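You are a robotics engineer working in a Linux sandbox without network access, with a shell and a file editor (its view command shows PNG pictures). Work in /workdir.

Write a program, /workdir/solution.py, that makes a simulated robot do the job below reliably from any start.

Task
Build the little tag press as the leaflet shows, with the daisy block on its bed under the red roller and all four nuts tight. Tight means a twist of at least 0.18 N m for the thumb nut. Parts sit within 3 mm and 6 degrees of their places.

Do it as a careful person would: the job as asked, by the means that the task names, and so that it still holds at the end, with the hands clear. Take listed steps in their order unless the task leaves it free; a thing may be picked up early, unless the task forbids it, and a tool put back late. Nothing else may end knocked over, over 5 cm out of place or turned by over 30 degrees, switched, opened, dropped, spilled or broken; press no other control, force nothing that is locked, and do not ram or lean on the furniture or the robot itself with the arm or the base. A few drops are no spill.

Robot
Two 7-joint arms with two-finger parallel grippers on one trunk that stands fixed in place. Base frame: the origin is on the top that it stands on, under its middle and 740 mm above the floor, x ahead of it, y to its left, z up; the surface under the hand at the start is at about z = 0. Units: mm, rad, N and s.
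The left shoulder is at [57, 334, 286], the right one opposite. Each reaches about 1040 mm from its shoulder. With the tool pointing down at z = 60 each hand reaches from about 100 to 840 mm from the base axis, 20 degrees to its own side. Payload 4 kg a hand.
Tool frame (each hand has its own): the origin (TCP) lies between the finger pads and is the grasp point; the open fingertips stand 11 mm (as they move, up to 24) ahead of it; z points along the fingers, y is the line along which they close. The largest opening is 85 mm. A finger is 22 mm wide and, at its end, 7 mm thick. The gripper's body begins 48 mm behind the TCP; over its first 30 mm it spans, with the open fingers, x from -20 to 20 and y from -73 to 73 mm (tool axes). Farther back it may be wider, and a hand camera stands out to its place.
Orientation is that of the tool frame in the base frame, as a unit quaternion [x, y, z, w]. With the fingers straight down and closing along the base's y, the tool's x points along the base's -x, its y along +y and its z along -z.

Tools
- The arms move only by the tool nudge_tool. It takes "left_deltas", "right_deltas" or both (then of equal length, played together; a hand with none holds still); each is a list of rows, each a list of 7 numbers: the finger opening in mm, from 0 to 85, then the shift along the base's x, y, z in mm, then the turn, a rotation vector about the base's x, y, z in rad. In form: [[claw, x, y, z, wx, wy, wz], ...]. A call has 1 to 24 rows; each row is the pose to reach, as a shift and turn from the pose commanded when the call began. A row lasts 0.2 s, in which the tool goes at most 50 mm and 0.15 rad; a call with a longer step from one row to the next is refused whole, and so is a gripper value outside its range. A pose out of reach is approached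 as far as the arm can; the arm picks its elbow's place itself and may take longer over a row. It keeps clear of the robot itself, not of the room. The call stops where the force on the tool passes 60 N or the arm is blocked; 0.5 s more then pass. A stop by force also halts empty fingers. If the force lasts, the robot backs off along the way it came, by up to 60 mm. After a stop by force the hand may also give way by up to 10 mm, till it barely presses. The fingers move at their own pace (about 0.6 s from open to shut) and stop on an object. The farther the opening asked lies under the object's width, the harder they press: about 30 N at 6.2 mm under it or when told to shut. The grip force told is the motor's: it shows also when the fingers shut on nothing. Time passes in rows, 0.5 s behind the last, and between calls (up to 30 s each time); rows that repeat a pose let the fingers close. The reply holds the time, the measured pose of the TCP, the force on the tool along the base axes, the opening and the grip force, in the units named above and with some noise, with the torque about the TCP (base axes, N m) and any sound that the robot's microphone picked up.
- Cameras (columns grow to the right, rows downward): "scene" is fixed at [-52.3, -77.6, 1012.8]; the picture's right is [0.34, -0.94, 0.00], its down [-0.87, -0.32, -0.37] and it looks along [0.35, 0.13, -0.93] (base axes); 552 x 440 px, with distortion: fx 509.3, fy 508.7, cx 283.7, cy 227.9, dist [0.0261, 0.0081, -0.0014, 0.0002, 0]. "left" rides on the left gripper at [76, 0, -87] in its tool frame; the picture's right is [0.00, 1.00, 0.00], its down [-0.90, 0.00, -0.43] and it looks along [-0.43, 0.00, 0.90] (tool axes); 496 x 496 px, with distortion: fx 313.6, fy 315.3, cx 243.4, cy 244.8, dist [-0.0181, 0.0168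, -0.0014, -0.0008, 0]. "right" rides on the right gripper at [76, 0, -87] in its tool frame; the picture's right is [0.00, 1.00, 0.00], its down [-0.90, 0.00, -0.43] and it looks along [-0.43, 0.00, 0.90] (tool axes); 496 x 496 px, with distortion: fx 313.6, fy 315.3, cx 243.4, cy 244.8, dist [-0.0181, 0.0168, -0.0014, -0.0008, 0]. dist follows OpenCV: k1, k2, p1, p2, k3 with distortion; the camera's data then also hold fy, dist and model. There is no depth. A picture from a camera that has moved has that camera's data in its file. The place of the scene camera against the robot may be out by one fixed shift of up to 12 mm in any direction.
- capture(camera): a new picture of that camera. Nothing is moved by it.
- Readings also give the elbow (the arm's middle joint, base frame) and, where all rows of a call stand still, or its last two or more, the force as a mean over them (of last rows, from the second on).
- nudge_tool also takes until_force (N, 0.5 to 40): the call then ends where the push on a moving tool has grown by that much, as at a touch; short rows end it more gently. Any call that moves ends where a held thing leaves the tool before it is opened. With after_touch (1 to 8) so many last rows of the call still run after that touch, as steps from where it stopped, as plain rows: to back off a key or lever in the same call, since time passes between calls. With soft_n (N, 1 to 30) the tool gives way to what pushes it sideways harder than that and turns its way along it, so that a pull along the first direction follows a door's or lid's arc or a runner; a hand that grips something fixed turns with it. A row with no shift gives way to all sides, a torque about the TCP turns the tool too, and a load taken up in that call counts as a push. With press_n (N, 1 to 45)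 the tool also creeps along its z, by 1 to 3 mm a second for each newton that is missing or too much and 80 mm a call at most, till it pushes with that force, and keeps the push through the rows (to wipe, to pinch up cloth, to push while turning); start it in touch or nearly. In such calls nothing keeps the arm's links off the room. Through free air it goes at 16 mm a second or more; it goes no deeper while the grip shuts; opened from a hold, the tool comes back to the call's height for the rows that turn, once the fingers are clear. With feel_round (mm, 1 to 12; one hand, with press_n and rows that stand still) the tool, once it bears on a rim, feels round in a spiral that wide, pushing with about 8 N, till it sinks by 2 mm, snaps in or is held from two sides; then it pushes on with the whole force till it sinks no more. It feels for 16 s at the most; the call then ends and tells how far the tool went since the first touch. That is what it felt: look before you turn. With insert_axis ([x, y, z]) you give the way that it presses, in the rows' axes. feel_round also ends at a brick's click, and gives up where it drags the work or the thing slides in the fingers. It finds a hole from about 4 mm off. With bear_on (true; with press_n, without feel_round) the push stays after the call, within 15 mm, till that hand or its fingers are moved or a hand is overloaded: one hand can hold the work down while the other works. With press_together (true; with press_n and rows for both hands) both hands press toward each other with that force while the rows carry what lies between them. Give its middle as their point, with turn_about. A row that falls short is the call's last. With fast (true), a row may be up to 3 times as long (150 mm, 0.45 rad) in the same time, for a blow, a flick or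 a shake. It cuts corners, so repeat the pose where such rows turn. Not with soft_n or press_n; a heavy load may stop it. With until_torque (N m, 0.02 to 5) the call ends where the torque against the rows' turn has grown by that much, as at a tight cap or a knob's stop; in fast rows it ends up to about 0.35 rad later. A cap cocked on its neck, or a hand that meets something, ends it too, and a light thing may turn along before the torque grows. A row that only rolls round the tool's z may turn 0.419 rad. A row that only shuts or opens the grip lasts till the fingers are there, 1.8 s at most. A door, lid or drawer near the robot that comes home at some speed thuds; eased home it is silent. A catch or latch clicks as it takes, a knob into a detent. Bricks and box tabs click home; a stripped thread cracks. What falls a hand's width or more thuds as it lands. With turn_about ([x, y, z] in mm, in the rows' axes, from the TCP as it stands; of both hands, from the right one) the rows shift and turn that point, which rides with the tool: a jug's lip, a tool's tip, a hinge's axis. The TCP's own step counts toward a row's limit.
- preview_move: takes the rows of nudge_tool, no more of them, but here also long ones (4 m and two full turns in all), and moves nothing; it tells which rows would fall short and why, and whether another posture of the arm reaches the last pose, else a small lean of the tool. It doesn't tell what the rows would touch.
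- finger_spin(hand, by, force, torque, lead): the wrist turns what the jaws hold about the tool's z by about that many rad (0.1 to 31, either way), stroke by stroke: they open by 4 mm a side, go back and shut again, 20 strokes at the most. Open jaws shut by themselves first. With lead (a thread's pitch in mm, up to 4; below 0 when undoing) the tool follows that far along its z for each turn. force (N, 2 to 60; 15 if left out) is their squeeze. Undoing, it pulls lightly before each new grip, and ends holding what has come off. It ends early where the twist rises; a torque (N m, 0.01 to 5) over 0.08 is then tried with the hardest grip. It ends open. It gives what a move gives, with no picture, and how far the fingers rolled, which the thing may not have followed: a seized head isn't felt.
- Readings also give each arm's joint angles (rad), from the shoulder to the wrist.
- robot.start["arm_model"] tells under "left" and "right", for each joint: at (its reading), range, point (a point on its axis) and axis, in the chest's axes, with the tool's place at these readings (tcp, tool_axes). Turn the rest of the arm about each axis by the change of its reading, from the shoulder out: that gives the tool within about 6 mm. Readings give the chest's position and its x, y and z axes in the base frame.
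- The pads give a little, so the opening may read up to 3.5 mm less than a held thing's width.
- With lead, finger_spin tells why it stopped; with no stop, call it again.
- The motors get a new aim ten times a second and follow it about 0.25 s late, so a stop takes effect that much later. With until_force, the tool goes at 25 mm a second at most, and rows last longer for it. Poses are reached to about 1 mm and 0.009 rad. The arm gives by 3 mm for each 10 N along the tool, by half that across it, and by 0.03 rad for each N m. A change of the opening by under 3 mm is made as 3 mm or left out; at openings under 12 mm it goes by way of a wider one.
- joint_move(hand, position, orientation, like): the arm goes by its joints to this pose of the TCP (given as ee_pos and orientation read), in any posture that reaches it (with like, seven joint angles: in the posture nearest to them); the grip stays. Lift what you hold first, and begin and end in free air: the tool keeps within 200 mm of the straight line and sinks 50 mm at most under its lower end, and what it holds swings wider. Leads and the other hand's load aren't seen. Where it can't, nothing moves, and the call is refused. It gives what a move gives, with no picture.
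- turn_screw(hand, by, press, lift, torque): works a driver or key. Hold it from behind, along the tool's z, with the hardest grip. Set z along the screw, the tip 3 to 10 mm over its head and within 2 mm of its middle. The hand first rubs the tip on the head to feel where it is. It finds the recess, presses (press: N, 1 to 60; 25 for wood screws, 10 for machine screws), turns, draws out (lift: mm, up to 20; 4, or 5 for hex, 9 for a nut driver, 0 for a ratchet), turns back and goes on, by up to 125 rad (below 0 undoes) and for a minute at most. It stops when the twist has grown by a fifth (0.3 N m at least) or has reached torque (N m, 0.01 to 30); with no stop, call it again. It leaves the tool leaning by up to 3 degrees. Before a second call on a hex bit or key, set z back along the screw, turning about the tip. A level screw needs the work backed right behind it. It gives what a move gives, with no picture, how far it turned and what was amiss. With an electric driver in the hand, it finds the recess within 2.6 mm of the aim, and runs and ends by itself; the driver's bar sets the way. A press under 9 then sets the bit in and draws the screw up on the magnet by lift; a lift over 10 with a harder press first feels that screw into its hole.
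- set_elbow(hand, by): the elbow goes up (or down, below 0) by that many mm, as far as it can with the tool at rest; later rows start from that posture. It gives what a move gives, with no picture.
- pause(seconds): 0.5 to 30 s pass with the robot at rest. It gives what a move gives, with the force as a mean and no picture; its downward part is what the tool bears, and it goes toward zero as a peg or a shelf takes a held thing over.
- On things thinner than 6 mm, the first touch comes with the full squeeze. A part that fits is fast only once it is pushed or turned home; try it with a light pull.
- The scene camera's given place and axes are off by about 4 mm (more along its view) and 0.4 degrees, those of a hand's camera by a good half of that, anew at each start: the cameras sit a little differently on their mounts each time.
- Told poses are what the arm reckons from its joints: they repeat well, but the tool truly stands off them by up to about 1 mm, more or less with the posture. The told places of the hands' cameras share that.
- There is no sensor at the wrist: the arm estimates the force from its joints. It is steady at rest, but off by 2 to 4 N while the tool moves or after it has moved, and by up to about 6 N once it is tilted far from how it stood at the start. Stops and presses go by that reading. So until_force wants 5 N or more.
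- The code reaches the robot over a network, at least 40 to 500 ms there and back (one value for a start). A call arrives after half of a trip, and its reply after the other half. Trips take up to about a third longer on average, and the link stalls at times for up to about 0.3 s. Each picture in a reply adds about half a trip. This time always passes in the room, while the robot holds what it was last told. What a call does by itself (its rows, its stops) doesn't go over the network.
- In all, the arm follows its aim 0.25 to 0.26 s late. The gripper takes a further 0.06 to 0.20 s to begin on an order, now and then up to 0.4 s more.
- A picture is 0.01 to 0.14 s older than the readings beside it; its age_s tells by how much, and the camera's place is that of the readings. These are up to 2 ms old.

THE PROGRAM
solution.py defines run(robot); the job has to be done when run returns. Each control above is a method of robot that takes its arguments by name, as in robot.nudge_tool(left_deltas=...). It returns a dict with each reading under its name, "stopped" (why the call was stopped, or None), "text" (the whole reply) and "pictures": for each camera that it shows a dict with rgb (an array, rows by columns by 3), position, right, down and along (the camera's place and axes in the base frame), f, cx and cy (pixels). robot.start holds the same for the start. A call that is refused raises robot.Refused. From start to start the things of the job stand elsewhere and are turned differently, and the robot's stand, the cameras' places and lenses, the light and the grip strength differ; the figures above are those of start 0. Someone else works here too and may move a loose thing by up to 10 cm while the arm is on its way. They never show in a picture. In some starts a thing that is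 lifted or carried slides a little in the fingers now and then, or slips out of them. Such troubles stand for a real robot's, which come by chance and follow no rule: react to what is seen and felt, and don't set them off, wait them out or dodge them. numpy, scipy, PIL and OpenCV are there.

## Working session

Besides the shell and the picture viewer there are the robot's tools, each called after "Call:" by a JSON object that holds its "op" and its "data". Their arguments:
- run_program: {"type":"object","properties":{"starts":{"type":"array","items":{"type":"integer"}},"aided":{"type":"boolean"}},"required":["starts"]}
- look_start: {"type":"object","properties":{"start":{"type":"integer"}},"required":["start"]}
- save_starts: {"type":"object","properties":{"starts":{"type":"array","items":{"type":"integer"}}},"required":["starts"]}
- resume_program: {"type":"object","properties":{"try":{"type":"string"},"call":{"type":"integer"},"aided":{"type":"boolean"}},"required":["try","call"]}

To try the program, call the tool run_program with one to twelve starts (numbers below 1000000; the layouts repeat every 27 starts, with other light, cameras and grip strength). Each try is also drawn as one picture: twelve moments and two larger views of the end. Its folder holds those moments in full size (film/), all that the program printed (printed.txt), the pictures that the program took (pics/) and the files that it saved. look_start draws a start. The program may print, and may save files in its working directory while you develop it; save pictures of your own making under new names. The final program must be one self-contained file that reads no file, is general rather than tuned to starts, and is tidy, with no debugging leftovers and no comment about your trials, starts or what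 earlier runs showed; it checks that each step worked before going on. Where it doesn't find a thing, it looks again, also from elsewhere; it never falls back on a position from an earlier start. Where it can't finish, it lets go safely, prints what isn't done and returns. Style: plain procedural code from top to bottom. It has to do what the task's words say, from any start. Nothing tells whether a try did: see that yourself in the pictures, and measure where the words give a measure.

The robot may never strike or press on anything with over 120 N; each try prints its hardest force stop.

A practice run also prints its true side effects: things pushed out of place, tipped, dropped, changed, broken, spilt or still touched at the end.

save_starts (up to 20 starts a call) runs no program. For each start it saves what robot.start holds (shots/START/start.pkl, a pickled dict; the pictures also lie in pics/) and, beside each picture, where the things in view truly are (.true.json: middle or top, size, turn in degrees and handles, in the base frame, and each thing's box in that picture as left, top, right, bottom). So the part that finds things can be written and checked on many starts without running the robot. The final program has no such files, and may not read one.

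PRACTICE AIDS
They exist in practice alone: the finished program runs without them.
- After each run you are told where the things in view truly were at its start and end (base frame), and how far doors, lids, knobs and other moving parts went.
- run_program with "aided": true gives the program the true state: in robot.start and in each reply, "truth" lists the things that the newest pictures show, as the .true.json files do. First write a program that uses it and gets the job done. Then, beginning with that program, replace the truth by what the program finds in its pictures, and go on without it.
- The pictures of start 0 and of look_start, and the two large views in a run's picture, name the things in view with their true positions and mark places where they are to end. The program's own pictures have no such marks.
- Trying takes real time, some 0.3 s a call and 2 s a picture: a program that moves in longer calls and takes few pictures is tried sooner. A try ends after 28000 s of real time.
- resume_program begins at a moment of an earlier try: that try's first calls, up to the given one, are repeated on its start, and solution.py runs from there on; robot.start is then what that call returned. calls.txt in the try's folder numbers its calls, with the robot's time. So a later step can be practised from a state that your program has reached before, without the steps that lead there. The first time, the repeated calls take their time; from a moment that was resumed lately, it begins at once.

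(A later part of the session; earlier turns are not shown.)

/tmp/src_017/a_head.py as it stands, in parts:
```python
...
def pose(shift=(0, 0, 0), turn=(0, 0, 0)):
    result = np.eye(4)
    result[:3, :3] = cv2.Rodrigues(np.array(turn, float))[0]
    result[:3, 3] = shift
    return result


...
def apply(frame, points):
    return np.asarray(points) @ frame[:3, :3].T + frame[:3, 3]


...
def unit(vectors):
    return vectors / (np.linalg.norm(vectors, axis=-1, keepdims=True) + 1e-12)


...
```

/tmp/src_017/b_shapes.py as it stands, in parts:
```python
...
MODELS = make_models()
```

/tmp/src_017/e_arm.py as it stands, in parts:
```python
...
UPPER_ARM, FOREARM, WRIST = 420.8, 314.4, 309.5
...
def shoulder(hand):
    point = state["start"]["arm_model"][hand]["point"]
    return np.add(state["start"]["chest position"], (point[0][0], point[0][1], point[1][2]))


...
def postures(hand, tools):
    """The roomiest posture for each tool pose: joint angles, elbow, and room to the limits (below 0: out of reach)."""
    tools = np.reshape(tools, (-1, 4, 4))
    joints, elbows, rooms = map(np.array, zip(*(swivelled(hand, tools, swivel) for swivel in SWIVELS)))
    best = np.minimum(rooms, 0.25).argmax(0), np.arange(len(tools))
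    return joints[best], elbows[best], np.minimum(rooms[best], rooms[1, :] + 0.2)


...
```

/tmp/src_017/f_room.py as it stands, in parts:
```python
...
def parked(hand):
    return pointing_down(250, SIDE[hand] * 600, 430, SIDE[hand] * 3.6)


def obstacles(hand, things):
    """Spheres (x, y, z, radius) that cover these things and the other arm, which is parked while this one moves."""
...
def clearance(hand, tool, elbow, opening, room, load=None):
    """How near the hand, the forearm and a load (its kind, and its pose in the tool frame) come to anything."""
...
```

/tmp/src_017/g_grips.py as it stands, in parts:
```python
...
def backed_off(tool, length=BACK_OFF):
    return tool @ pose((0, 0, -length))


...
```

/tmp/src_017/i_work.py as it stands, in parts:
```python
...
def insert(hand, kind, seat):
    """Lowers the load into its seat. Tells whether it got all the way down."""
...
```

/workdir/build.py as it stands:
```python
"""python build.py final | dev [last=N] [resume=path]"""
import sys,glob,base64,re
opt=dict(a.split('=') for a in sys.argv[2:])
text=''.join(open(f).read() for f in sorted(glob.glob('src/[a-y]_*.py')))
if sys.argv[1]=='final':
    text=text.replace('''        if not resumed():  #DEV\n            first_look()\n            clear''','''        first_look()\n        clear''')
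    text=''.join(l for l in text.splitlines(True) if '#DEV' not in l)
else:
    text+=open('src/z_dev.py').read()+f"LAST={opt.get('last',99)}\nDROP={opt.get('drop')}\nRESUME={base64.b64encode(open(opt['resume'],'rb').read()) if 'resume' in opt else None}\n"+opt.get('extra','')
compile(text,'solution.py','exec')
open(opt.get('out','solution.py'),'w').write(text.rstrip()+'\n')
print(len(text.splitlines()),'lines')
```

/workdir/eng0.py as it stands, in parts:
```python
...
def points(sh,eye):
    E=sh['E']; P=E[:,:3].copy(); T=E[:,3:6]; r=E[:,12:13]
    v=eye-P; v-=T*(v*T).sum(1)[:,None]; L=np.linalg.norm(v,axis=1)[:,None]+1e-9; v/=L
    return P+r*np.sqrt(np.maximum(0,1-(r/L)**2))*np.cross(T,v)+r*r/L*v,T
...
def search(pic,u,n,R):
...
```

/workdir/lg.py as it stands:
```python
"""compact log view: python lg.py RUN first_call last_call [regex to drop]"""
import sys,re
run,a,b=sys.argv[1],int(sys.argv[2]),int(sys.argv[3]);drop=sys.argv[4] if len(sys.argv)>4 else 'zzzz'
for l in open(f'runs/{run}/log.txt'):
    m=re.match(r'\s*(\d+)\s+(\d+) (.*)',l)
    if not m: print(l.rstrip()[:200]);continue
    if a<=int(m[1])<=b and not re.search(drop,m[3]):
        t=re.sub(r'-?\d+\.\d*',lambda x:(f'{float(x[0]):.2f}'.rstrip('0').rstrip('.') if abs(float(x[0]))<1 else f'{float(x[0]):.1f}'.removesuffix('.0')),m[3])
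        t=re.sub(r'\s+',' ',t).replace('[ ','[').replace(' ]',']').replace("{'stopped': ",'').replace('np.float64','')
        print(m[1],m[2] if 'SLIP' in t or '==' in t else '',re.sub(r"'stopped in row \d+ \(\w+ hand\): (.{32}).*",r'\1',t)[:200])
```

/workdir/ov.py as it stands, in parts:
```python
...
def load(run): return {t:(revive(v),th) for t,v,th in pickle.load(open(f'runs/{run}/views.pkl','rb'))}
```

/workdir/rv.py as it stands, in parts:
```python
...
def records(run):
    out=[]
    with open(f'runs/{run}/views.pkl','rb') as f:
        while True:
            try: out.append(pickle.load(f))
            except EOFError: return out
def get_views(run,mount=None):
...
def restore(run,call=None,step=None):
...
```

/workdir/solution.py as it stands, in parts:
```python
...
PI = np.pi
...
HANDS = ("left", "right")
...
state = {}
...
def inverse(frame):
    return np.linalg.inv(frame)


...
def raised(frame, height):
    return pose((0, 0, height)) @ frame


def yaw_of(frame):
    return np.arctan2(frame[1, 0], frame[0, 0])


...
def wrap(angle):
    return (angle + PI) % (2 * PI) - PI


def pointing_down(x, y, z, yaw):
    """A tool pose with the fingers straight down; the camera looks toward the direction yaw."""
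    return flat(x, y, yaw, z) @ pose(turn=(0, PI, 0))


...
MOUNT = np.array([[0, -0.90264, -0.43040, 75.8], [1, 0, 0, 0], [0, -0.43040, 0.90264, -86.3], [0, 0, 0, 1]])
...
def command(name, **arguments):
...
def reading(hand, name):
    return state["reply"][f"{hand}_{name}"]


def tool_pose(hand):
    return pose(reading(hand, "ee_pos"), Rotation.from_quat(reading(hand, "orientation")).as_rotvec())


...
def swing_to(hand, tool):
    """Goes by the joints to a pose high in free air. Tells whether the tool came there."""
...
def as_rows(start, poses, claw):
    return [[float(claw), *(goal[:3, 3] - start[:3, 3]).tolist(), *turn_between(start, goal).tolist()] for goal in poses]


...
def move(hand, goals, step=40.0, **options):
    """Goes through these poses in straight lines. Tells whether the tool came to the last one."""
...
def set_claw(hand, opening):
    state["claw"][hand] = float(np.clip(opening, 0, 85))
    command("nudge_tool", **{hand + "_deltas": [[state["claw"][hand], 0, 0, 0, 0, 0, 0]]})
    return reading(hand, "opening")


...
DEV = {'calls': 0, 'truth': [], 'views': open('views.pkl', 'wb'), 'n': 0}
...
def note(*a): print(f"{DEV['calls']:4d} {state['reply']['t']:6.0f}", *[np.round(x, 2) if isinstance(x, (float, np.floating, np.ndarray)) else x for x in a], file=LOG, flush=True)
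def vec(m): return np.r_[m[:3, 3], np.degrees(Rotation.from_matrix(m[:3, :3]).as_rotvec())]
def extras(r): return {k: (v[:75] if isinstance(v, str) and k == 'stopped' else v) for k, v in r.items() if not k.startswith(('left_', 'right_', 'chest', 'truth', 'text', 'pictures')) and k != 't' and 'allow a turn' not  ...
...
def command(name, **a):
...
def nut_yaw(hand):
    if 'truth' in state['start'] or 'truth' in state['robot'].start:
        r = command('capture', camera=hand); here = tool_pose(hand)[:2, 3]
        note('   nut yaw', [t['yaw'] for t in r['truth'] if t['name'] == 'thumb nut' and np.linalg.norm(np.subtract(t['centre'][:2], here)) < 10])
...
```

View /tmp/s.png

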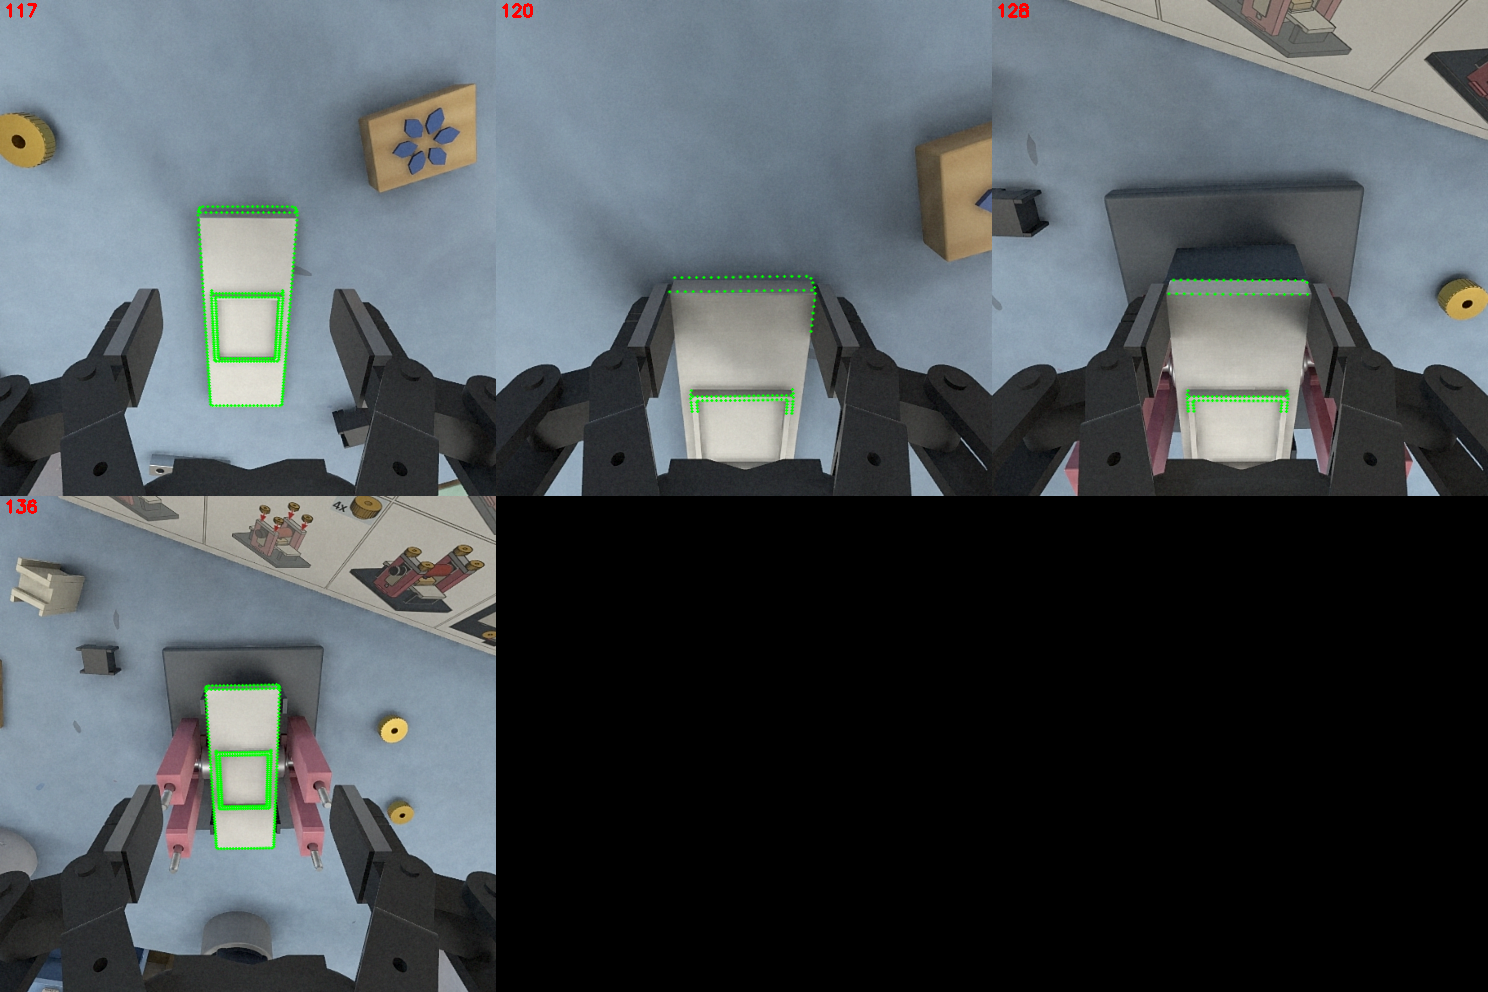

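```bash
cd /workdir && grep -h -E "would meet|out of reach|REFUSED|by the joints" runs/01[4-7]_*/log.txt | cut -c1-220 | head -20; grep -l "would meet" runs/*/log.txt runs/*/printed.txt; cat > /tmp/b.py <<'E'
import sys;sys.path.insert(0,'/workdir')
from rv import *
run='017_start21';V=get_views(run);restore(run,48)
R=[r for r in records(run) if r['tag']=='confirm'][0]
P=R['things'][0][1];G=pose((0,2.2,17.5),np.radians((122,-122,10.7)))
T=P@G
room=obstacles('left',[(MODELS['stand'],pose())])
for b in (70,45,41,20,0):
    t=backed_off(T,b);j,e,s=postures('left',t)
    print(b,t[:3,3].round(),t[:3,0].round(2),t[:3,2].round(2),e.round(),clearance('left',t,e[0],85,room),apply(t,(0,0,-WRIST)).round(), apply(t,(90,0,-150)).round())
print(shoulder('right'),postures('right',parked('right'))[1])
E
python /tmp/b.py
```

```text
  31    127 by the joints
  72    252 by the joints
  76    259 by the joints
  80    266 by the joints
  97    319 by the joints
  99    324 by the joints
 103    332 by the joints
 294    632 move ends {'stopped': None, 'left hand out of reach, approached as far as the arm can': 'row 10 (row 10: joint 5, 7 at its end (1 is at the shoulder); short by 10.0 mm and 0.105 rad)'} [-29.59   1.99 -32.54  
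 294    632 by the joints
 295    633 move ends {'stopped': None, 'left hand out of reach, approached as far as the arm can': 'row 2 (row 2: joint 5, 7 at its end (1 is at the shoulder); short by 10.0 mm and 0.017 rad)'} [-97.81  13.37 269.8   -9
   1      2 move ends {'stopped': None, 'left hand out of reach, approached as far as the arm can': 'row 3 (row 3: joint 6 at its end (1 is at the shoulder); short by 29.0 mm and 0.0 rad)'} [ 0.66  0.26 29.1   0.23 -0.23
   1      2 move ends {'stopped': None, 'left hand out of reach, approached as far as the arm can': 'row 3 (row 3: joint 6 at its end (1 is at the shoulder); short by 26.0 mm and 0.0 rad)'} [ 1.05  0.2  25.7   0.11  0.  
   1      2 move ends {'stopped': None, 'left hand out of reach, approached as far as the arm can': 'row 3 (row 3: joint 6 at its end (1 is at the shoulder); short by 26.0 mm and 0.0 rad)'} [ 0.35 -0.2  25.8   0.11  0.  
 118    294 move ends {'stopped': None, 'left hand out of reach, approached as far as the arm can': "row 1 (row 1: the arm would meet the robot's body; short by 5.0 mm and 0.0 rad)"} [  2.22   1.19 -70.31  -0.12  -0.22  
 120    295 move ends {'stopped': None, 'left hand out of reach, approached as far as the arm can': 'row 2 (row 2: the arm would meet the other arm; short by 11.0 mm and 0.0 rad)'} [ 0.24  0.12 53.4  -0.23  0.12  0.  ]
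  31    130 move ends {'stopped': None, 'left hand out of reach, approached as far as the arm can': "row 6 (row 6: the arm would meet the robot's body; short by 4.0 mm and 0.0 rad)"} [  0.22  -0.46 -45.65   0.11   0.28  
  33    134 by the joints
  51    176 move ends {'stopped': None, 'left hand out of reach, approached as far as the arm can': "row 13 (row 13: the arm would meet the robot's body; short by 8.0 mm and 0.052 rad)"} [ 5.21 -4.99 -1.3   0.11 -0.01  3
  51    176 by the joints
  54    181 move ends {'stopped': None, 'left hand out of reach, approached as far as the arm can': 'row 4 (row 4: the arm would meet the other arm; short by 22.0 mm and 0.0 rad)'} [   0.07    0.02 -139.     -0.01   -0.2
runs/017_start10/log.txt
runs/017_start21/log.txt
runs/017_start26/log.txt
70 [ 151. -246.   86.] [ 0.37 -0.91  0.17] [ 0.07 -0.16 -0.98] [[170.  51. 581.]] 8.83549177412148 [ 131. -196.  391.] [ 175. -304.  250.]
45 [ 153. -250.   62.] [ 0.37 -0.91  0.17] [ 0.07 -0.16 -0.98] [[173.  38. 567.]] 7.310014868337756 [ 133. -200.  367.] [ 177. -308.  225.]
41 [ 153. -251.   58.] [ 0.37 -0.91  0.17] [ 0.07 -0.16 -0.98] [[173.  36. 565.]] 7.310014868337756 [ 133. -201.  363.] [ 177. -308.  221.]
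20 [ 155. -254.   37.] [ 0.37 -0.91  0.17] [ 0.07 -0.16 -0.98] [[175.  26. 553.]] 2.4550269706724563 [ 134. -204.  342.] [ 178. -312.  201.]
0 [ 156. -257.   17.] [ 0.37 -0.91  0.17] [ 0.07 -0.16 -0.98] [[177.  16. 540.]] -0.5 [ 136. -207.  322.] [ 180. -315.  181.]
[  60.  -330.   285.7] [[  18.58059835 -390.87609473  700.00806685]]
```

```bash
cd /workdir && python lg.py 017_start10 108 135 'TRUTH' | cut -c1-250; echo; python lg.py 017_start26 46 62 'TRUTH' | cut -c1-250; grep -c "out of reach" runs/01[567]*/log.txt | tr '\n' ' '
```

```text
109  move ends the force on the tool changed by
109  down [-0.07 0.42 0.32 -0.27 -0.32 -0.17] [0.5 0.5 -3.3]
114  press [-0.13 0.15 -0.21 0 -0 0.04] 0.73 1
114  in seat steel [-0.14 0.01 -0.1 -0 0.15 -0.61] 0.52
114  ######## step 4 bed cpu 78
114 285 == plan bed left 9 [236.5 -345.7 -0 0 -0 -3.2] [-66 0 20.8 180 0 0] False
114  way left 24 204.4
117  confirm bed [-1.6 -0.09 -0 0 -0 -1.5] 0.45 0.56
118  move ends None, 'left hand out of reach, approached as far as the arm can': "row 1 (row 1: the arm would meet the robot's body; short by 5 mm and 0 rad)"} [2.2 1.2 -70.3 -0.12 -0.22 -1.5]
118  at grip [-1.9 -1.4 70.3 0.12 0.22 1.5] [1.3 0.9 -0.9]
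118  bad grip 69.6
120  move ends None, 'left hand out of reach, approached as far as the arm can': 'row 2 (row 2: the arm would meet the other arm; short by 11 mm and 0 rad)'} [0.24 0.12 53.4 -0.23 0.12 0]
120  way left 9 206
122  way left 17 215.1
125  hunt bed 300 [(0.74, [235, -344, -0, -0, 0, -3])] [[239, -337.7, 24]]
127  way left 17 125.3
130  way left 32 125.7
135  identify bed 34 [(456, 0.9, [235, -344, 0, 0, 0, 177]), (454, 0.9, [235, -344, 0, -0, 0, -3]), (246, 0.95, [235, -344, 9, 180, -5, 0])]
135 328 == plan bed left 18.1 [234.8 -343.7 0 0 0 177] [0 0 29.8 127.3 -127.3 0] False
135  way left 34 125.3

50  press [-0.02 -0.11 -0.15 -0 -0 -0.05] 0.68 1
50  in seat frame [0.25 -0.29 -0.87 0.01 0.01 0.43] 0.82
50  ######## step 2 frame cpu 60
50 167 == plan frame left 39.5 [107.9 -218.1 -0 -0 0 84.5] [0 0 66.7 127.3 -127.3 0] [390 -20 0 0 0 0]
50  way left 11 205
51  move ends None, 'left hand out of reach, approached as far as the arm can': "row 13 (row 13: the arm would meet the robot's body; short by 8 mm and 0.05 rad)"} [5.2 -5 -1.3 0.11 -0.01 3.6]
51  by the joints
54  move ends None, 'left hand out of reach, approached as far as the arm can': 'row 4 (row 4: the arm would meet the other arm; short by 22 mm and 0 rad)'} [0.07 0.02 -139 -0.01 -0.23 -0.2]
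54 181 == plan frame left 39.5 [107.9 -218.1 -0 -0 0 84.5] [0 0 66.7 127.3 127.3 0] [390 -20 0 0 0 90]
54  way left 20 275.7
56  move ends None, 'left hand out of reach, approached as far as the arm can': "row 13 (row 13: the arm would meet the robot's body; short by 7 mm and 0.05 rad)"} [1.7 6.8 -0.2 -0.21 0.35 -2.6]
56  by the joints
59  move ends None, 'left hand out of reach, approached as far as the arm can': 'row 4 (row 4: the arm would meet the other arm; short by 22 mm and 0 rad)'} [-0.15 0.19 -138.9 -0.23 0.01 0.03]
59 198 == plan frame left 40 [107.9 -218.1 -0 -0 0 84.5] [0 -2.7 65.8 -107.3 107.3 33.8] [390 -20 0 0 0 150]
59  way left 21 275.6
runs/015_start0/log.txt:0 runs/015_start1/log.txt:0 runs/015_start12/log.txt:0 runs/015_start15/log.txt:0 runs/015_start20/log.txt:2 runs/015_start22/log.txt:0 runs/015_start23/log.txt:0 runs/015_start25/log.txt:1 runs/015_start3/log.txt:0 runs/015_start4/log.txt:0 runs/015_start6/log.txt:1 runs/015_start9/log.txt:0 runs/016_start1/log.txt:0 runs/016_start12/log.txt:0 runs/016_start23/log.txt:0 runs/016_start6/log.txt:1 runs/017_start10/log.txt:2 runs/017_start11/log.txt:0 runs/017_start13/log.txt:0 runs/017_start14/log.txt:0 runs/017_start16/log.txt:0 runs/017_start17/log.txt:0 runs/017_start2/log.txt:0 runs/017_start21/log.txt:1 runs/017_start26/log.txt:4 runs/017_start5/log.txt:0 runs/017_start7/log.txt:0 runs/017_start8/log.txt:0 
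```

```bash
cd /workdir && cat > /tmp/probe.txt <<'E'

def run(robot):
    state.update(robot=robot, start=robot.start, reply=robot.start, hand="left", load=None, parts=[], fixed=[],
                 claw={hand: 85.0 for hand in HANDS}, mount={hand: MOUNT for hand in HANDS})
    for hand in HANDS:
        move(hand, [raised(tool_pose(hand), 400 - tool_pose(hand)[2, 3])])
    swing_to("right", parked("right"))
    out=[]
    for name,target,dirs in (('other',(60,-330),(0,0.8,1.6)),('own',(60,330),(-0.8,0,-1.6)),('mast',(0,0),(0,0.8,1.57))):
      for d in dirs:
        u=np.array([np.cos(d),np.sin(d)])
        for yaw in np.arange(0,6)*PI/4+(0.0 if name!='other' else -0.5):
          for lean in ((0,) if name=='other' else (0,0.6)):
            p=np.array(target)+u*(230 if name!='own' else 260)
            R=pose(turn=-lean*np.array([-u[1],u[0],0])*-1)
            def at(p,z): 
                t=R@pointing_down(0,0,0,yaw);t[:3,3]=(*p,z);return t
            if lean==0 or True:
                hi=at(p,330)
                if postures('left',hi)[2][0]<0.03 or not swing_to('left',hi): continue
            for z in (25,110):
              for claw in (85,30):
                s=tool_pose('left');a=at(p,z);b=at(np.array(target),z)
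                r=command('preview_move',left_deltas=as_rows(s,[a,b],claw))
                out.append((name,d,yaw,lean,z,claw,a,b,r['text'],reading('left','elbow')))
    pickle.dump((out,{k:state['start'][k] for k in ('arm_model','chest position')}),open('probe.pkl','wb'))
    print(len(out),out[0][8][:600])
E
python build.py dev && cat /tmp/probe.txt >> solution.py && python -c "compile(open('solution.py').read(),'s','exec')"
```

```text
2004 lines
```

Call:
{"op": "run_program", "data": {"starts": [0], "aided": true}}

```text
start 0: the program ran to its end; ended at 444 s after 399 calls; force stops 0; side effects: none; picture: runs/018_start0/film.png
truly, at the start (base frame, mm): tag press base middle [347.0, 102.0, 69.0], turned 113.0 degrees; side frame middle [350.0, 307.0, 50.0], turned -23.0 degrees; bearing block middle [198.0, 91.0, 25.0], turned -158.0 degrees; pressure block middle [186.0, 169.0, 9.0], turned -26.0 degrees; bridge bar middle [257.0, 292.0, 5.0], turned 86.0 degrees; side frame middle [133.0, -73.0, 50.0], turned 35.0 degrees; bearing block middle [427.0, -102.0, 25.0], turned -63.0 degrees; pressure block middle [266.0, -298.0, 9.0], turned 25.0 degrees; bridge bar middle [138.0, -207.0, 5.0], turned 72.0 degrees; steel roller middle [273.0, 428.0, 21.0], turned -89.0 degrees; rubber roller middle [272.0, 496.0, 22.0], turned -89.0 degrees; press bed middle [344.0, -180.0, 7.0], turned -83.0 degrees; daisy relief block middle [566.0, -200.0, 9.0], turned 84.0 degrees; thumb nut middle [240.0, -84.0, 8.0], turned 52.0 degrees; thumb nut middle [146.0, -2.0, 8.0], turned -93.0 degrees; thumb nut middle [151.0, -298.0, 8.0], turned -28.0 degrees
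truly, at the end (base frame, mm): tag press base middle [347.0, 102.0, 69.0], turned 113.0 degrees; side frame middle [350.0, 307.0, 50.0], turned -23.0 degrees; bearing block middle [198.0, 91.0, 25.0], turned -158.0 degrees; pressure block middle [186.0, 169.0, 9.0], turned -26.0 degrees; bridge bar middle [257.0, 292.0, 5.0], turned 86.0 degrees; side frame middle [133.0, -73.0, 50.0], turned 35.0 degrees; bearing block middle [427.0, -102.0, 25.0], turned -63.0 degrees; pressure block middle [266.0, -298.0, 9.0], turned 25.0 degrees; bridge bar middle [138.0, -207.0, 5.0], turned 72.0 degrees; steel roller middle [273.0, 428.0, 21.0], turned -89.0 degrees; rubber roller middle [272.0, 496.0, 22.0], turned -89.0 degrees; press bed middle [344.0, -180.0, 7.0], turned -83.0 degrees; daisy relief block middle [566.0, -200.0, 9.0], turned 84.0 degrees; thumb nut middle [240.0, -84.0, 8.0], turned 52.0 degrees; thumb nut middle [146.0, -2.0, 8.0], turned -93.0 degrees; thumb nut middle [151.0, -298.0, 8.0], turned -28.0 degrees
312 left hand would fall short: row 2 (row 2: the arm would meet the robot's body; short by 131.0 mm and 0.0 rad; no clear posture reaches the last pose from here)
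```

```bash
cd /workdir && cat > /tmp/pr.py <<'E'
import sys;sys.path.insert(0,'/workdir')
from rv import *
import re
out,st=pickle.load(open('runs/018_start0/probe.pkl','rb'))
state.update(start=st,fence=np.array([[5000.,0,0]]))
room=obstacles('left',[(MODELS['stand'],pose())])
import rv
def bg(points,radii,middles,halves):
    outside=np.maximum(np.abs(points[:,None]-middles)-halves,0)
    return (np.sqrt((outside**2).sum(2))-radii[:,None]).min(initial=99.)
rv.box_gap=bg
rows={}
for name,d,yaw,lean,z,claw,a,b,text,el in out:
    m=re.search(r'row 2: ([^;]*); short by ([\d.]+) mm and ([\d.]+)',text)
    if not m: s='?'+text[28:60]
    else:
        t=b.copy();u=unit(a[:3,3]-b[:3,3]);t[:3,3]+=u*float(m[2])
        c=clearance('left',t,postures('left',t)[1][0],claw,room)
        s=f"{float(m[2]):.0f}/{c:.0f}"+('' if 'body' in m[1] else '('+m[1][:7]+m[1][-4:]+')')+('*' if 'row 1' in text else '')
    rows.setdefault((name,d,round(np.degrees(yaw-d)),lean),[]).append(s)
for k,v in rows.items(): print(*k,' ',*v)
E
python /tmp/pr.py
```

```text
other 0.8 -74 0   131/6 131/17 131/6 131/17
other 0.8 -29 0   138/-0 138/-0 138/-22(the arm arm) 138/-22(the arm arm)
other 0.8 16 0   152/1 152/1 151/-3(the arm arm) 151/-3(the arm arm)
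other 0.8 61 0   119/-5 119/-5 122/-2(the arm arm) 122/-2(the arm arm)
other 0.8 106 0   131/6 131/17 131/6 131/17
other 0.8 151 0   108/-15 108/-15 108/-15 108/-15
other 1.6 -120 0   112/-12 112/-12 114/-10 114/-10
other 1.6 -75 0   127/1 127/12 127/1(the arm arm) 127/12(the arm arm)
other 1.6 -30 0   135/-0 135/-0 140/-20(the arm arm) 140/-20(the arm arm)
other 1.6 15 0   148/-0 148/-0 147/-6 147/-6
other 1.6 60 0   117/-7 117/-7 114/-10(the arm arm) 114/-10(the arm arm)
other 1.6 105 0   127/1 127/12 127/1 127/12
own -0.8 46 0   237/59(joint 4der)) 237/59(joint 4der)) 193/52(joint 4der)) 193/52(joint 4der))
own -0.8 46 0.6   93/12 93/14 93/10 93/16
own -0.8 91 0   234/51(joint 4der)) 234/51(joint 4der)) 194/66(joint 4der)) 194/66(joint 4der))
own -0.8 91 0.6   104/9 104/21 104/9 104/21
own -0.8 136 0   235/99(joint 4der)) 235/99(joint 4der)) 194/99(joint 4der)) 194/99(joint 4der))
own -0.8 136 0.6   87/9 87/8 87/7 87/10
own -0.8 181 0   234/99(joint 4der)) 234/99(joint 4der)) 194/66(joint 4der)) 194/66(joint 4der))
own -0.8 181 0.6   64/15(joint 4der)) 64/1(joint 4der)) 57/8 57/-0
own -0.8 226 0   236/58(joint 4der)) 236/58(joint 4der)) 195/62(joint 4der)) 195/62(joint 4der))
own -0.8 226 0.6   93/12 93/14 93/10 93/16
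own -0.8 271 0   234/58(joint 4der)) 234/58(joint 4der)) 195/67(joint 4der)) 195/67(joint 4der))
own -0.8 271 0.6   104/9 104/21 104/9 104/21
own 0 0 0   232/50(joint 4der)) 232/50(joint 4der)) 192/58(joint 4der)) 192/58(joint 4der))
own 0 0 0.6   84/1 84/1 81/-0 81/-0
own 0 45 0   229/53(joint 4der)) 229/53(joint 4der)) 195/55(joint 4der)) 195/55(joint 4der))
own 0 45 0.6   95/13 95/16 95/11 95/17
own 0 90 0   232/50(joint 4der)) 232/50(joint 4der)) 194/67(joint 4der)) 194/67(joint 4der))
own 0 90 0.6   107/11 107/22 107/10 107/23
own 0 135 0   236/99(joint 4der)) 236/99(joint 4der)) 193/99(joint 4der)) 193/99(joint 4der))
own 0 135 0.6   92/11 92/13 92/8 92/15
own 0 180 0   235/99(joint 4der)) 235/99(joint 4der)) 195/67(joint 4der)) 195/67(joint 4der))
own 0 180 0.6   64/13(joint 4der)) 64/2(joint 4der)) 57/7 57/2
own 0 225 0   233/56(joint 4der)) 233/56(joint 4der)) 193/60(joint 4der)) 193/60(joint 4der))
own 0 225 0.6   95/13 95/16 95/11 95/17
own -1.6 92 0   ?row 1, 2 (row 1: the arm would m ?row 1, 2 (row 1: the arm would m 195/44(joint 4der)) 195/57(joint 4der))
own -1.6 92 0.6   ?row 1, 2 (row 1: the arm would m ?row 1, 2 (row 1: the arm would m ?row 1, 2 (row 1: the arm would m ?row 1, 2 (row 1: the arm would m
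own -1.6 137 0   ?row 1, 2 (row 1: the arm would m ?row 1, 2 (row 1: the arm would m ?row 1, 2 (row 1: the arm would m ?row 1, 2 (row 1: the arm would m
own -1.6 137 0.6   ?row 1, 2 (row 1: the arm would m ?row 1, 2 (row 1: the arm would m ?row 1, 2 (row 1: the arm would m ?row 1, 2 (row 1: the arm would m
own -1.6 182 0   234/-0(joint 4der)) 234/-0(joint 4der)) 194/31(joint 4der)) 194/31(joint 4der))
own -1.6 182 0.6   ?row 1, 2 (row 1: the arm would m ?row 1, 2 (row 1: the arm would m ?row 1, 2 (row 1: the arm would m ?row 1, 2 (row 1: the arm would m
own -1.6 227 0   ?row 1, 2 (row 1: the arm would m ?row 1, 2 (row 1: the arm would m 193/47(joint 4der)) 193/55(joint 4der))
own -1.6 227 0.6   ?row 1, 2 (row 1: the arm would m ?row 1, 2 (row 1: the arm would m ?row 1, 2 (row 1: the arm would m ?row 1, 2 (row 1: the arm would m
own -1.6 272 0   ?row 1, 2 (row 1: the arm would m ?row 1, 2 (row 1: the arm would m 195/44(joint 4der)) 195/57(joint 4der))
own -1.6 272 0.6   ?row 1, 2 (row 1: the arm would m ?row 1, 2 (row 1: the arm would m ?row 1, 2 (row 1: the arm would m ?row 1, 2 (row 1: the arm would m
own -1.6 317 0   234/8(joint 4der)) 234/9(joint 4der)) 194/53(joint 4der)) 194/53(joint 4der))
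own -1.6 317 0.6   ?row 1, 2 (row 1: the arm would m ?row 1, 2 (row 1: the arm would m ?row 1, 2 (row 1: the arm would m ?row 1, 2 (row 1: the arm would m
mast 0 0 0   109/-0 109/-0 88/-0 88/-0
mast 0 0 0.6   45/-0 45/-0 12/-0 12/-0
mast 0 45 0   91/-0 91/-0 55/-0 55/-0
mast 0 45 0.6   89/-0 89/-0 ? ?
mast 0 90 0   112/-0 112/-0 82/-0 82/-0
mast 0 90 0.6   102/-0 102/-0 59/-0 59/-0
mast 0 135 0   91/-0 91/-0 60/-0 60/-0
mast 0 135 0.6   89/-0 89/-0 6/-0 6/-0
mast 0 180 0   70/-0 70/-0 49/-0 49/-0
mast 0 180 0.6   45/-0 45/-0 ? ?
mast 0 225 0   91/-0 91/-0 60/-0 60/-0
mast 0 225 0.6   89/-0 89/-0 4/-0 4/-0
mast 0.8 -46 0   ?row 1, 2 (row 1: joint 4, 7 at i ?row 1, 2 (row 1: joint 4, 7 at i 72/-0 72/-0
mast 0.8 -46 0.6   ?row 1, 2 (row 1: joint 4 at its  ?row 1, 2 (row 1: joint 4 at its  223/42(joint 4der)) 223/42(joint 4der))
mast 0.8 -1 0   ?row 1, 2 (row 1: joint 4 at its  ?row 1, 2 (row 1: joint 4 at its  96/-0 96/-0
mast 0.8 -1 0.6   ?row 1, 2 (row 1: joint 4 at its  ?row 1, 2 (row 1: joint 4 at its  231/77(joint 4der)) 231/77(joint 4der))
mast 0.8 44 0   ?row 1, 2 (row 1: joint 4 at its  ?row 1, 2 (row 1: joint 4 at its  49/-0 49/-0
mast 0.8 44 0.6   ?row 1, 2 (row 1: joint 4, 7 at i ?row 1, 2 (row 1: joint 4, 7 at i 219/52(joint 4der)) 219/52(joint 4der))
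mast 0.8 89 0   ?row 1, 2 (row 1: joint 4 at its  ?row 1, 2 (row 1: joint 4 at its  86/-0 86/-0
mast 0.8 89 0.6   ?row 1, 2 (row 1: joint 4 at its  ?row 1, 2 (row 1: joint 4 at its  219/99(joint 4der)) 219/99(joint 4der))
mast 0.8 134 0   ?row 1, 2 (row 1: joint 4 at its  ?row 1, 2 (row 1: joint 4 at its  50/-0 50/-0
mast 0.8 134 0.6   ?row 1, 2 (row 1: joint 4 at its  ?row 1, 2 (row 1: joint 4 at its  219/69(joint 4der)) 219/69(joint 4der))
mast 0.8 179 0   ?row 1, 2 (row 1: joint 4 at its  ?row 1, 2 (row 1: joint 4 at its  56/-0 56/-0
mast 0.8 179 0.6   ?row 1, 2 (row 1: joint 4 at its  ?row 1, 2 (row 1: joint 4 at its  219/76(joint 4der)) 219/76(joint 4der))
mast 1.57 -90 0   ?row 1, 2 (row 1: joint 4 at its  ?row 1, 2 (row 1: joint 4 at its  ?row 1, 2 (row 1: joint 4 at its  ?row 1, 2 (row 1: joint 4 at its 
mast 1.57 -45 0   ?row 1, 2 (row 1: joint 4 at its  ?row 1, 2 (row 1: joint 4 at its  ?row 1, 2 (row 1: joint 4 at its  ?row 1, 2 (row 1: joint 4 at its 
mast 1.57 0 0   ?row 1, 2 (row 1: joint 4 at its  ?row 1, 2 (row 1: joint 4 at its  ?row 1, 2 (row 1: joint 4 at its  ?row 1, 2 (row 1: joint 4 at its 
mast 1.57 45 0   ?row 1, 2 (row 1: the arm would m ?row 1, 2 (row 1: the arm would m ?row 1, 2 (row 1: the arm would m ?row 1, 2 (row 1: the arm would m
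mast 1.57 90 0   ?row 1, 2 (row 1: joint 4 at its  ?row 1, 2 (row 1: joint 4 at its  ?row 1, 2 (row 1: joint 4 at its  ?row 1, 2 (row 1: joint 4 at its 
mast 1.57 135 0   ?row 1, 2 (row 1: the arm would m ?row 1, 2 (row 1: the arm would m ?row 1, 2 (row 1: the arm would m ?row 1, 2 (row 1: the arm would m
```

```bash
cd /workdir && cat st.py | head -30; for s in 2 5 11; do python lg.py 017_start$s 400 700 'zzz' | grep -E "step 1[3-6]|spin|check|nut yaw|in seat nut" | cut -c1-210 | head -34; echo; done
```

```text
import sys,re,glob,collections,numpy as np
D=collections.defaultdict(list)
for f in sorted(glob.glob(f'runs/{sys.argv[1]}_*/log.txt')):
    kind=None
    for l in open(f):
        w=l.split()
        if len(w)<4: continue
        nums=lambda s:[float(x) for x in re.findall(r'-?\d+\.?\d*(?:e-?\d+)?',s)]
        if w[2]=='==': kind=w[4]
        if w[2]=='down': D['down',kind].append(nums(l.split('down')[1])[2])
        if w[2:4]==['in','seat']:
            n=nums(l.split(kind)[1]);D['seat z',kind].append(n[2]);D['seat share',kind].append(n[6]);D['seat xy',kind].append(np.hypot(*n[:2]));D['seat tilt',kind].append(np.hypot(*n[3:5]))
        if w[2]=='confirm':
            n=nums(l.split(']')[1]);D['confirm',w[3]].append(n[0]+0.3*n[1])
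        if w[2]=='press': n=nums(l.split('press')[1]);D['press share',kind].append(n[6]);D['press move',kind].append(np.hypot(*n[:2]))
for k in sorted(D):
    if len(sys.argv)>2 and not re.search(sys.argv[2],k[0]): continue
    v=np.sort(D[k]);f=lambda a:' '.join(f'{x:.2f}' if 'sh' in k[0] or 'conf' in k[0] else f'{x:.1f}' for x in a)
    print(*k,len(v),'|',f(v[:3]),'|',f([np.median(v)]),'|',f(v[-4:]))
432  ######## step 13 nut cpu 144
465  in seat nut [0.53 -0.04 4.6 -0.16 0.35 0] 0.91
468  in seat nut [0.62 0.32 4.5 -0.25 0.3 0] 0.95
470  spin None, 'fingers rolled': 16.4, 'strokes': 6} [27.9 50.6 155.3]
471  spin None, 'fingers rolled': 15.7, 'strokes': 6} [28 50.3 152.6]
472  spin 'the twist at the wrist rose to the torque asked for', 'fingers rolled': 5.4, 'strokes': 4} [27.2 50.1 151]
473   nut yaw [-82]
478   nut yaw [-82]
483   nut yaw [-82]
484  check 'the twist at the wrist rose to the torque asked for', 'fingers rolled': 0.4, 'strokes': 2}
485   nut yaw [-90]
487  in seat nut [0.49 0.19 -0.71 -0.13 0.24 0] 0.92
487  ######## step 14 nut cpu 153
509  in seat nut [-0.36 0.57 5.2 0.28 0.13 0] 0.88
512  in seat nut [1.6 1.3 2.3 0.24 -0.48 0] 0.89
514  spin None, 'fingers rolled': 16.2, 'strokes': 6} [-26.5 -49.2 155.4]
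515  spin None, 'fingers rolled': 12.6, 'strokes': 5} [-26 -49.1 154]
516  spin 'the twist at the wrist rose to the torque asked for', 'fingers rolled': 8.8, 'strokes': 5} [-26.2 -49.2 152.6]
517   nut yaw [76]
522   nut yaw [73]
527   nut yaw [73]
528  check 'the twist at the wrist rose to the torque asked for', 'fingers rolled': 0.04, 'strokes': 2}
529   nut yaw [73]
531  in seat nut [0.24 0.11 -1.1 0.28 -0.05 0] 0.94
531  ######## step 15 nut cpu 159
552  in seat nut [-0.08 -0.02 4.5 -0.28 -0.01 -0] 0.89
555  in seat nut [0.03 -0.23 4.5 0.13 -0.12 -0] 0.92
557  spin None, 'fingers rolled': 14, 'strokes': 5} [27 -49.8 155.7]
558  spin None, 'fingers rolled': 12.7, 'strokes': 5} [26.9 -50.3 153.8]
559  spin None, 'fingers rolled': 12.2, 'strokes': 6} [27.4 -50.2 151.8]
560  spin 'the twist at the wrist rose to the torque asked for', 'fingers rolled': 0.19, 'strokes': 2} [27.4 -50 151.7]
561   nut yaw []
566   nut yaw []
571   nut yaw []

401  in seat nut [-0.35 0.3 4.9 -0.26 -0.02 0] 0.92
404  in seat nut [-0.27 1.8 2.1 -0.38 -0.03 -0] 0.93
406  spin None, 'fingers rolled': 14.7, 'strokes': 6} [26.4 50.3 154.9]
407  spin None, 'fingers rolled': 15.7, 'strokes': 6} [26.2 50.5 152.2]
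408  spin 'the twist at the wrist rose to the torque asked for', 'fingers rolled': 7.4, 'strokes': 5} [26.3 50.5 151.4]
409   nut yaw [-93]
414   nut yaw [-96]
419   nut yaw [-97]
420  check 'the twist at the wrist rose to the torque asked for', 'fingers rolled': 0.04, 'strokes': 2}
421   nut yaw [-97]
423  in seat nut [-0.25 -0.16 -0.17 -0.04 0.03 0] 0.92
423  ######## step 14 nut cpu 144
444  in seat nut [0.04 -0.24 4.8 0.09 0.07 0] 0.97
447  in seat nut [-0.06 -0.33 4.8 0.08 0.12 0] 0.98
449  spin None, 'fingers rolled': 18, 'strokes': 6} [-26.6 -50.5 155.7]
450  spin None, 'fingers rolled': 12.9, 'strokes': 5} [-27 -50.2 153.9]
451  spin 'the twist at the wrist rose to the torque asked for', 'fingers rolled': 7, 'strokes': 5} [-27.2 -50.1 152.8]
452   nut yaw [-65]
457   nut yaw [-69]
462   nut yaw [-69]
463  check 'the twist at the wrist rose to the torque asked for', 'fingers rolled': 0.04, 'strokes': 2}
464   nut yaw [-70]
466  in seat nut [-0.02 -0.01 -0.51 -0.3 -0.15 0] 0.95
466  ######## step 15 nut cpu 152
490  in seat nut [-0.2 0.51 5 -0.34 -0.06 0] 0.96
493  in seat nut [-0.17 0.46 4.9 -0.36 0.14 0] 0.91
495  spin None, 'fingers rolled': 17.3, 'strokes': 6} [26.3 -49.4 155.3]
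496  spin None, 'fingers rolled': 15.9, 'strokes': 6} [26.9 -49.8 152.8]
497  spin 'the twist at the wrist rose to the torque asked for', 'fingers rolled': 4.5, 'strokes': 4} [26.5 -49.4 152.2]
498   nut yaw [50]
503   nut yaw [45]
508   nut yaw [44]
509  check 'the twist at the wrist rose to the torque asked for', 'fingers rolled': 0.04, 'strokes': 2}
510   nut yaw [44]

406  in seat nut [0.23 0.8 5.2 0.26 0.02 -0] 0.99
409  in seat nut [0.14 0.72 4.9 -0.17 0.03 -0] 0.96
411  spin None, 'fingers rolled': 17.1, 'strokes': 6} [-27.3 -49.6 155.8]
412  spin None, 'fingers rolled': 15.7, 'strokes': 6} [-26.7 -49.5 152.9]
413  spin 'the twist at the wrist rose to the torque asked for', 'fingers rolled': 5.2, 'strokes': 4} [-26.7 -49.6 152.1]
414   nut yaw [-130]
419   nut yaw [-133]
424   nut yaw [-133]
425  check 'the twist at the wrist rose to the torque asked for', 'fingers rolled': 0.02, 'strokes': 2}
426   nut yaw [-134]
428  in seat nut [0.06 0.41 -0.63 -0.11 -0.19 0] 0.94
428  ######## step 15 nut cpu 129
450  in seat nut [-1.2 1.1 1.8 -0.01 0.46 -0] 0.94
453  in seat nut [0.01 0.54 5.2 0.22 0.39 -0] 0.94
455  spin None, 'fingers rolled': 18, 'strokes': 6} [27.2 -49.7 156.3]
456  spin None, 'fingers rolled': 16.1, 'strokes': 6} [27.8 -49.3 153.9]
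457  spin 'the twist at the wrist rose to the torque asked for', 'fingers rolled': 3.8, 'strokes': 4} [27.3 -49.3 152.4]
458   nut yaw [88]
463   nut yaw [84]
468   nut yaw [84]
469  check 'the twist at the wrist rose to the torque asked for', 'fingers rolled': 0.04, 'strokes': 2}
470   nut yaw [85]
472  in seat nut [0.05 0.21 -0.16 0.21 -0.31 -0] 0.93
472  ######## step 16 nut cpu 136
497  in seat nut [-0.04 -0.15 5 0.28 0.04 -0] 0.92
500  in seat nut [0.17 0.03 5.1 -0.14 0.32 -0] 0.91
502  spin None, 'fingers rolled': 16.8, 'strokes': 6} [-27.1 49.6 155.4]
503  spin None, 'fingers rolled': 12.6, 'strokes': 5} [-26.9 49.6 153]
504  spin 'the twist at the wrist rose to the torque asked for', 'fingers rolled': 8.3, 'strokes': 5} [-27 50.2 151.7]
505   nut yaw [-122]
510   nut yaw [-122]
515   nut yaw [-122]
516  check 'the twist at the wrist rose to the torque asked for', 'fingers rolled': 1.1, 'strokes': 4}
517   nut yaw [-123]
```

```bash
cd /workdir && for d in runs/017_*; do echo -n "$d: "; grep gripped $d/log.txt | awk '{s+=$5;n++} END {printf "%.0f  ", s/n}'; python - $d <<'E'
import sys,re
ys=[];out=[]
for l in open(sys.argv[1]+'/log.txt'):
    if 'nut yaw' in l:
        m=re.search(r'\[(-?[\d.]+)',l);ys.append(float(m[1]) if m else None)
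        if len(ys)==4:
            out.append('?' if None in ys else ','.join(f'{-((b-a+180)%360-180):.0f}' for a,b in zip(ys,ys[1:])));ys=[]
print(*out,sep='  |  ')
E
done; ls runs/017_start2/*.bin | tail -8; grep -h "check" runs/017_*/log.txt | grep -v "torque asked"
```

```text
runs/017_start10: 38  3,-0,-0  |  8,-0,-6  |  ?  |  10,-0,-0
runs/017_start11: 30  1,4,1  |  3,-0,1  |  4,-0,-1  |  -0,-0,1
runs/017_start13: 32  5,-0,-0  |  3,-0,-0  |  ?  |  2,-0,-0
runs/017_start14: 29  2,1,-0  |  2,1,-0  |  ?  |  1,1,-0
runs/017_start16: 26  
runs/017_start17: 29  6,-0,-0  |  2,1,-0  |  6,-0,-0  |  ?
runs/017_start2: 28  -0,-0,8  |  3,-0,-0  |  ?  |  5,1,-0
runs/017_start21: 24  
runs/017_start26: 43  9,1,-0  |  10,1,-6  |  5,1,-0  |  ?
runs/017_start5: 26  3,1,-0  |  4,-0,1  |  5,1,-0  |  4,-0,-0
runs/017_start7: 39  9,1,-0  |  16,3,9  |  2,-0,-0  |  ?
runs/017_start8: 44  11,1,-6  |  ?  |  7,1,-3  |  5,5,-0
runs/017_start2/state2_48.bin
runs/017_start2/state3_85.bin
runs/017_start2/state4_108.bin
runs/017_start2/state5_153.bin
runs/017_start2/state6_196.bin
runs/017_start2/state7_220.bin
runs/017_start2/state8_244.bin
runs/017_start2/state9_283.bin
```

```bash
cd /workdir && ls runs/017_start26/state13* && cat > /tmp/exp.txt <<'E'

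def spin_down(hand):
    rolled = 0
    while rolled < 50:
        reply = command("finger_spin", hand=hand, by=31, force=15, torque=0.06, lead=1.0)
        note("spin", extras(reply), vec(inverse(state["press"]) @ tool_pose(hand))[:3])
        rolled = np.inf if reply["stopped"] else rolled + max(reply.get("fingers rolled", 0), 8)
    nut_yaw(hand)
    if DEV['n']==13:
      for tq in (0.06,0.09,0.12,0.15,0.18,0.22,0.22,0.22,0.26,0.3,0.35,0.4,0.22,0.22):
        reply = command("finger_spin", hand=hand, by=3, force=15, torque=tq, lead=1.0)
        note("check", tq, extras(reply)); nut_yaw(hand)
    else:
      for tq in (0.05,0.1,0.15,0.2,0.25,0.3,0.35,0.4,0.45):
        set_claw(hand, 0); t0=reading(hand,'torque'); y0=yaw_of(tool_pose(hand)); nut_yaw(hand)
        reply = command("nudge_tool", until_torque=tq, **{hand + "_deltas": [[0, 0, 0, 0, 0, 0, -0.02 * k] for k in range(1, 25)]})
        note("twist", tq, extras(reply), t0, reading(hand,'torque'), np.degrees(wrap(yaw_of(tool_pose(hand))-y0))); nut_yaw(hand)
        set_claw(hand, 34); d=wrap(y0-yaw_of(tool_pose(hand)))
        command("nudge_tool", **{hand + "_deltas": [[34, 0, 0, 0, 0, 0, d*k/4] for k in range(1, 5)]})
    set_claw(hand,34)
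    return True
E
python build.py dev last=14 resume=$(ls runs/017_start26/state13*) && cat /tmp/exp.txt >> solution.py
```

```text
runs/017_start26/state13_366.bin
2004 lines
```

Call:
{"op": "resume_program", "data": {"try": "017_start26", "call": 366, "aided": true}}

```text
start 26: the program ran to its end; ended at 1455 s after 151 calls; force stops 0; side effects: none; picture: runs/019_start26/film.png
truly, at the start (base frame, mm): tag press base middle [222.0, -13.0, 69.0], turned -2.0 degrees; side frame middle [598.0, 306.0, 50.0], turned 85.0 degrees; bearing block middle [354.0, 482.0, 25.0], turned -96.0 degrees; bridge bar middle [168.0, 265.0, 5.0], turned -37.0 degrees; side frame middle [104.0, -219.0, 50.0], turned 85.0 degrees; bearing block middle [479.0, -370.0, 25.0], turned -140.0 degrees; pressure block middle [399.0, -184.0, 9.0], turned -28.0 degrees; bridge bar middle [257.0, -229.0, 5.0], turned -21.0 degrees; steel roller middle [338.0, 297.0, 21.0], turned -94.0 degrees; rubber roller middle [344.0, 365.0, 22.0], turned -94.0 degrees; press bed middle [409.0, -367.0, 7.0], turned -87.0 degrees; daisy relief block middle [546.0, -247.0, 9.0], turned -145.0 degrees; thumb nut middle [409.0, -117.0, 8.0], turned -161.0 degrees; thumb nut middle [316.0, 106.0, 8.0], turned -7.0 degrees; thumb nut middle [252.0, -144.0, 8.0], turned -35.0 degrees; thumb nut middle [323.0, -417.0, 8.0], turned -56.0 degrees
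truly, at the end (base frame, mm): tag press base middle [222.0, -13.0, 69.0], turned -2.0 degrees; side frame middle [219.0, -63.0, 67.0], turned -2.0 degrees; bearing block middle [224.0, 37.0, 72.0], turned 178.0 degrees; pressure block middle [224.0, 37.0, 107.0], turned 178.0 degrees; bridge bar middle [219.0, -63.0, 122.0], turned -2.0 degrees; side frame middle [224.0, 37.0, 67.0], turned -2.0 degrees; bearing block middle [219.0, -63.0, 72.0], turned 178.0 degrees; pressure block middle [219.0, -63.0, 107.0], turned 177.0 degrees; bridge bar middle [224.0, 37.0, 122.0], turned -2.0 degrees; steel roller middle [222.0, -13.0, 37.0], turned -3.0 degrees; rubber roller middle [221.0, -13.0, 96.0], turned 177.0 degrees; press bed middle [223.0, -13.0, 59.0], turned -2.0 degrees; daisy relief block middle [223.0, -12.0, 71.0], turned -2.0 degrees; thumb nut middle [250.0, 36.0, 134.0], turned -127.0 degrees; thumb nut middle [193.0, -62.0, 134.0], turned -24.0 degrees; thumb nut middle [252.0, -144.0, 8.0], turned -35.0 degrees
The press is built.
```

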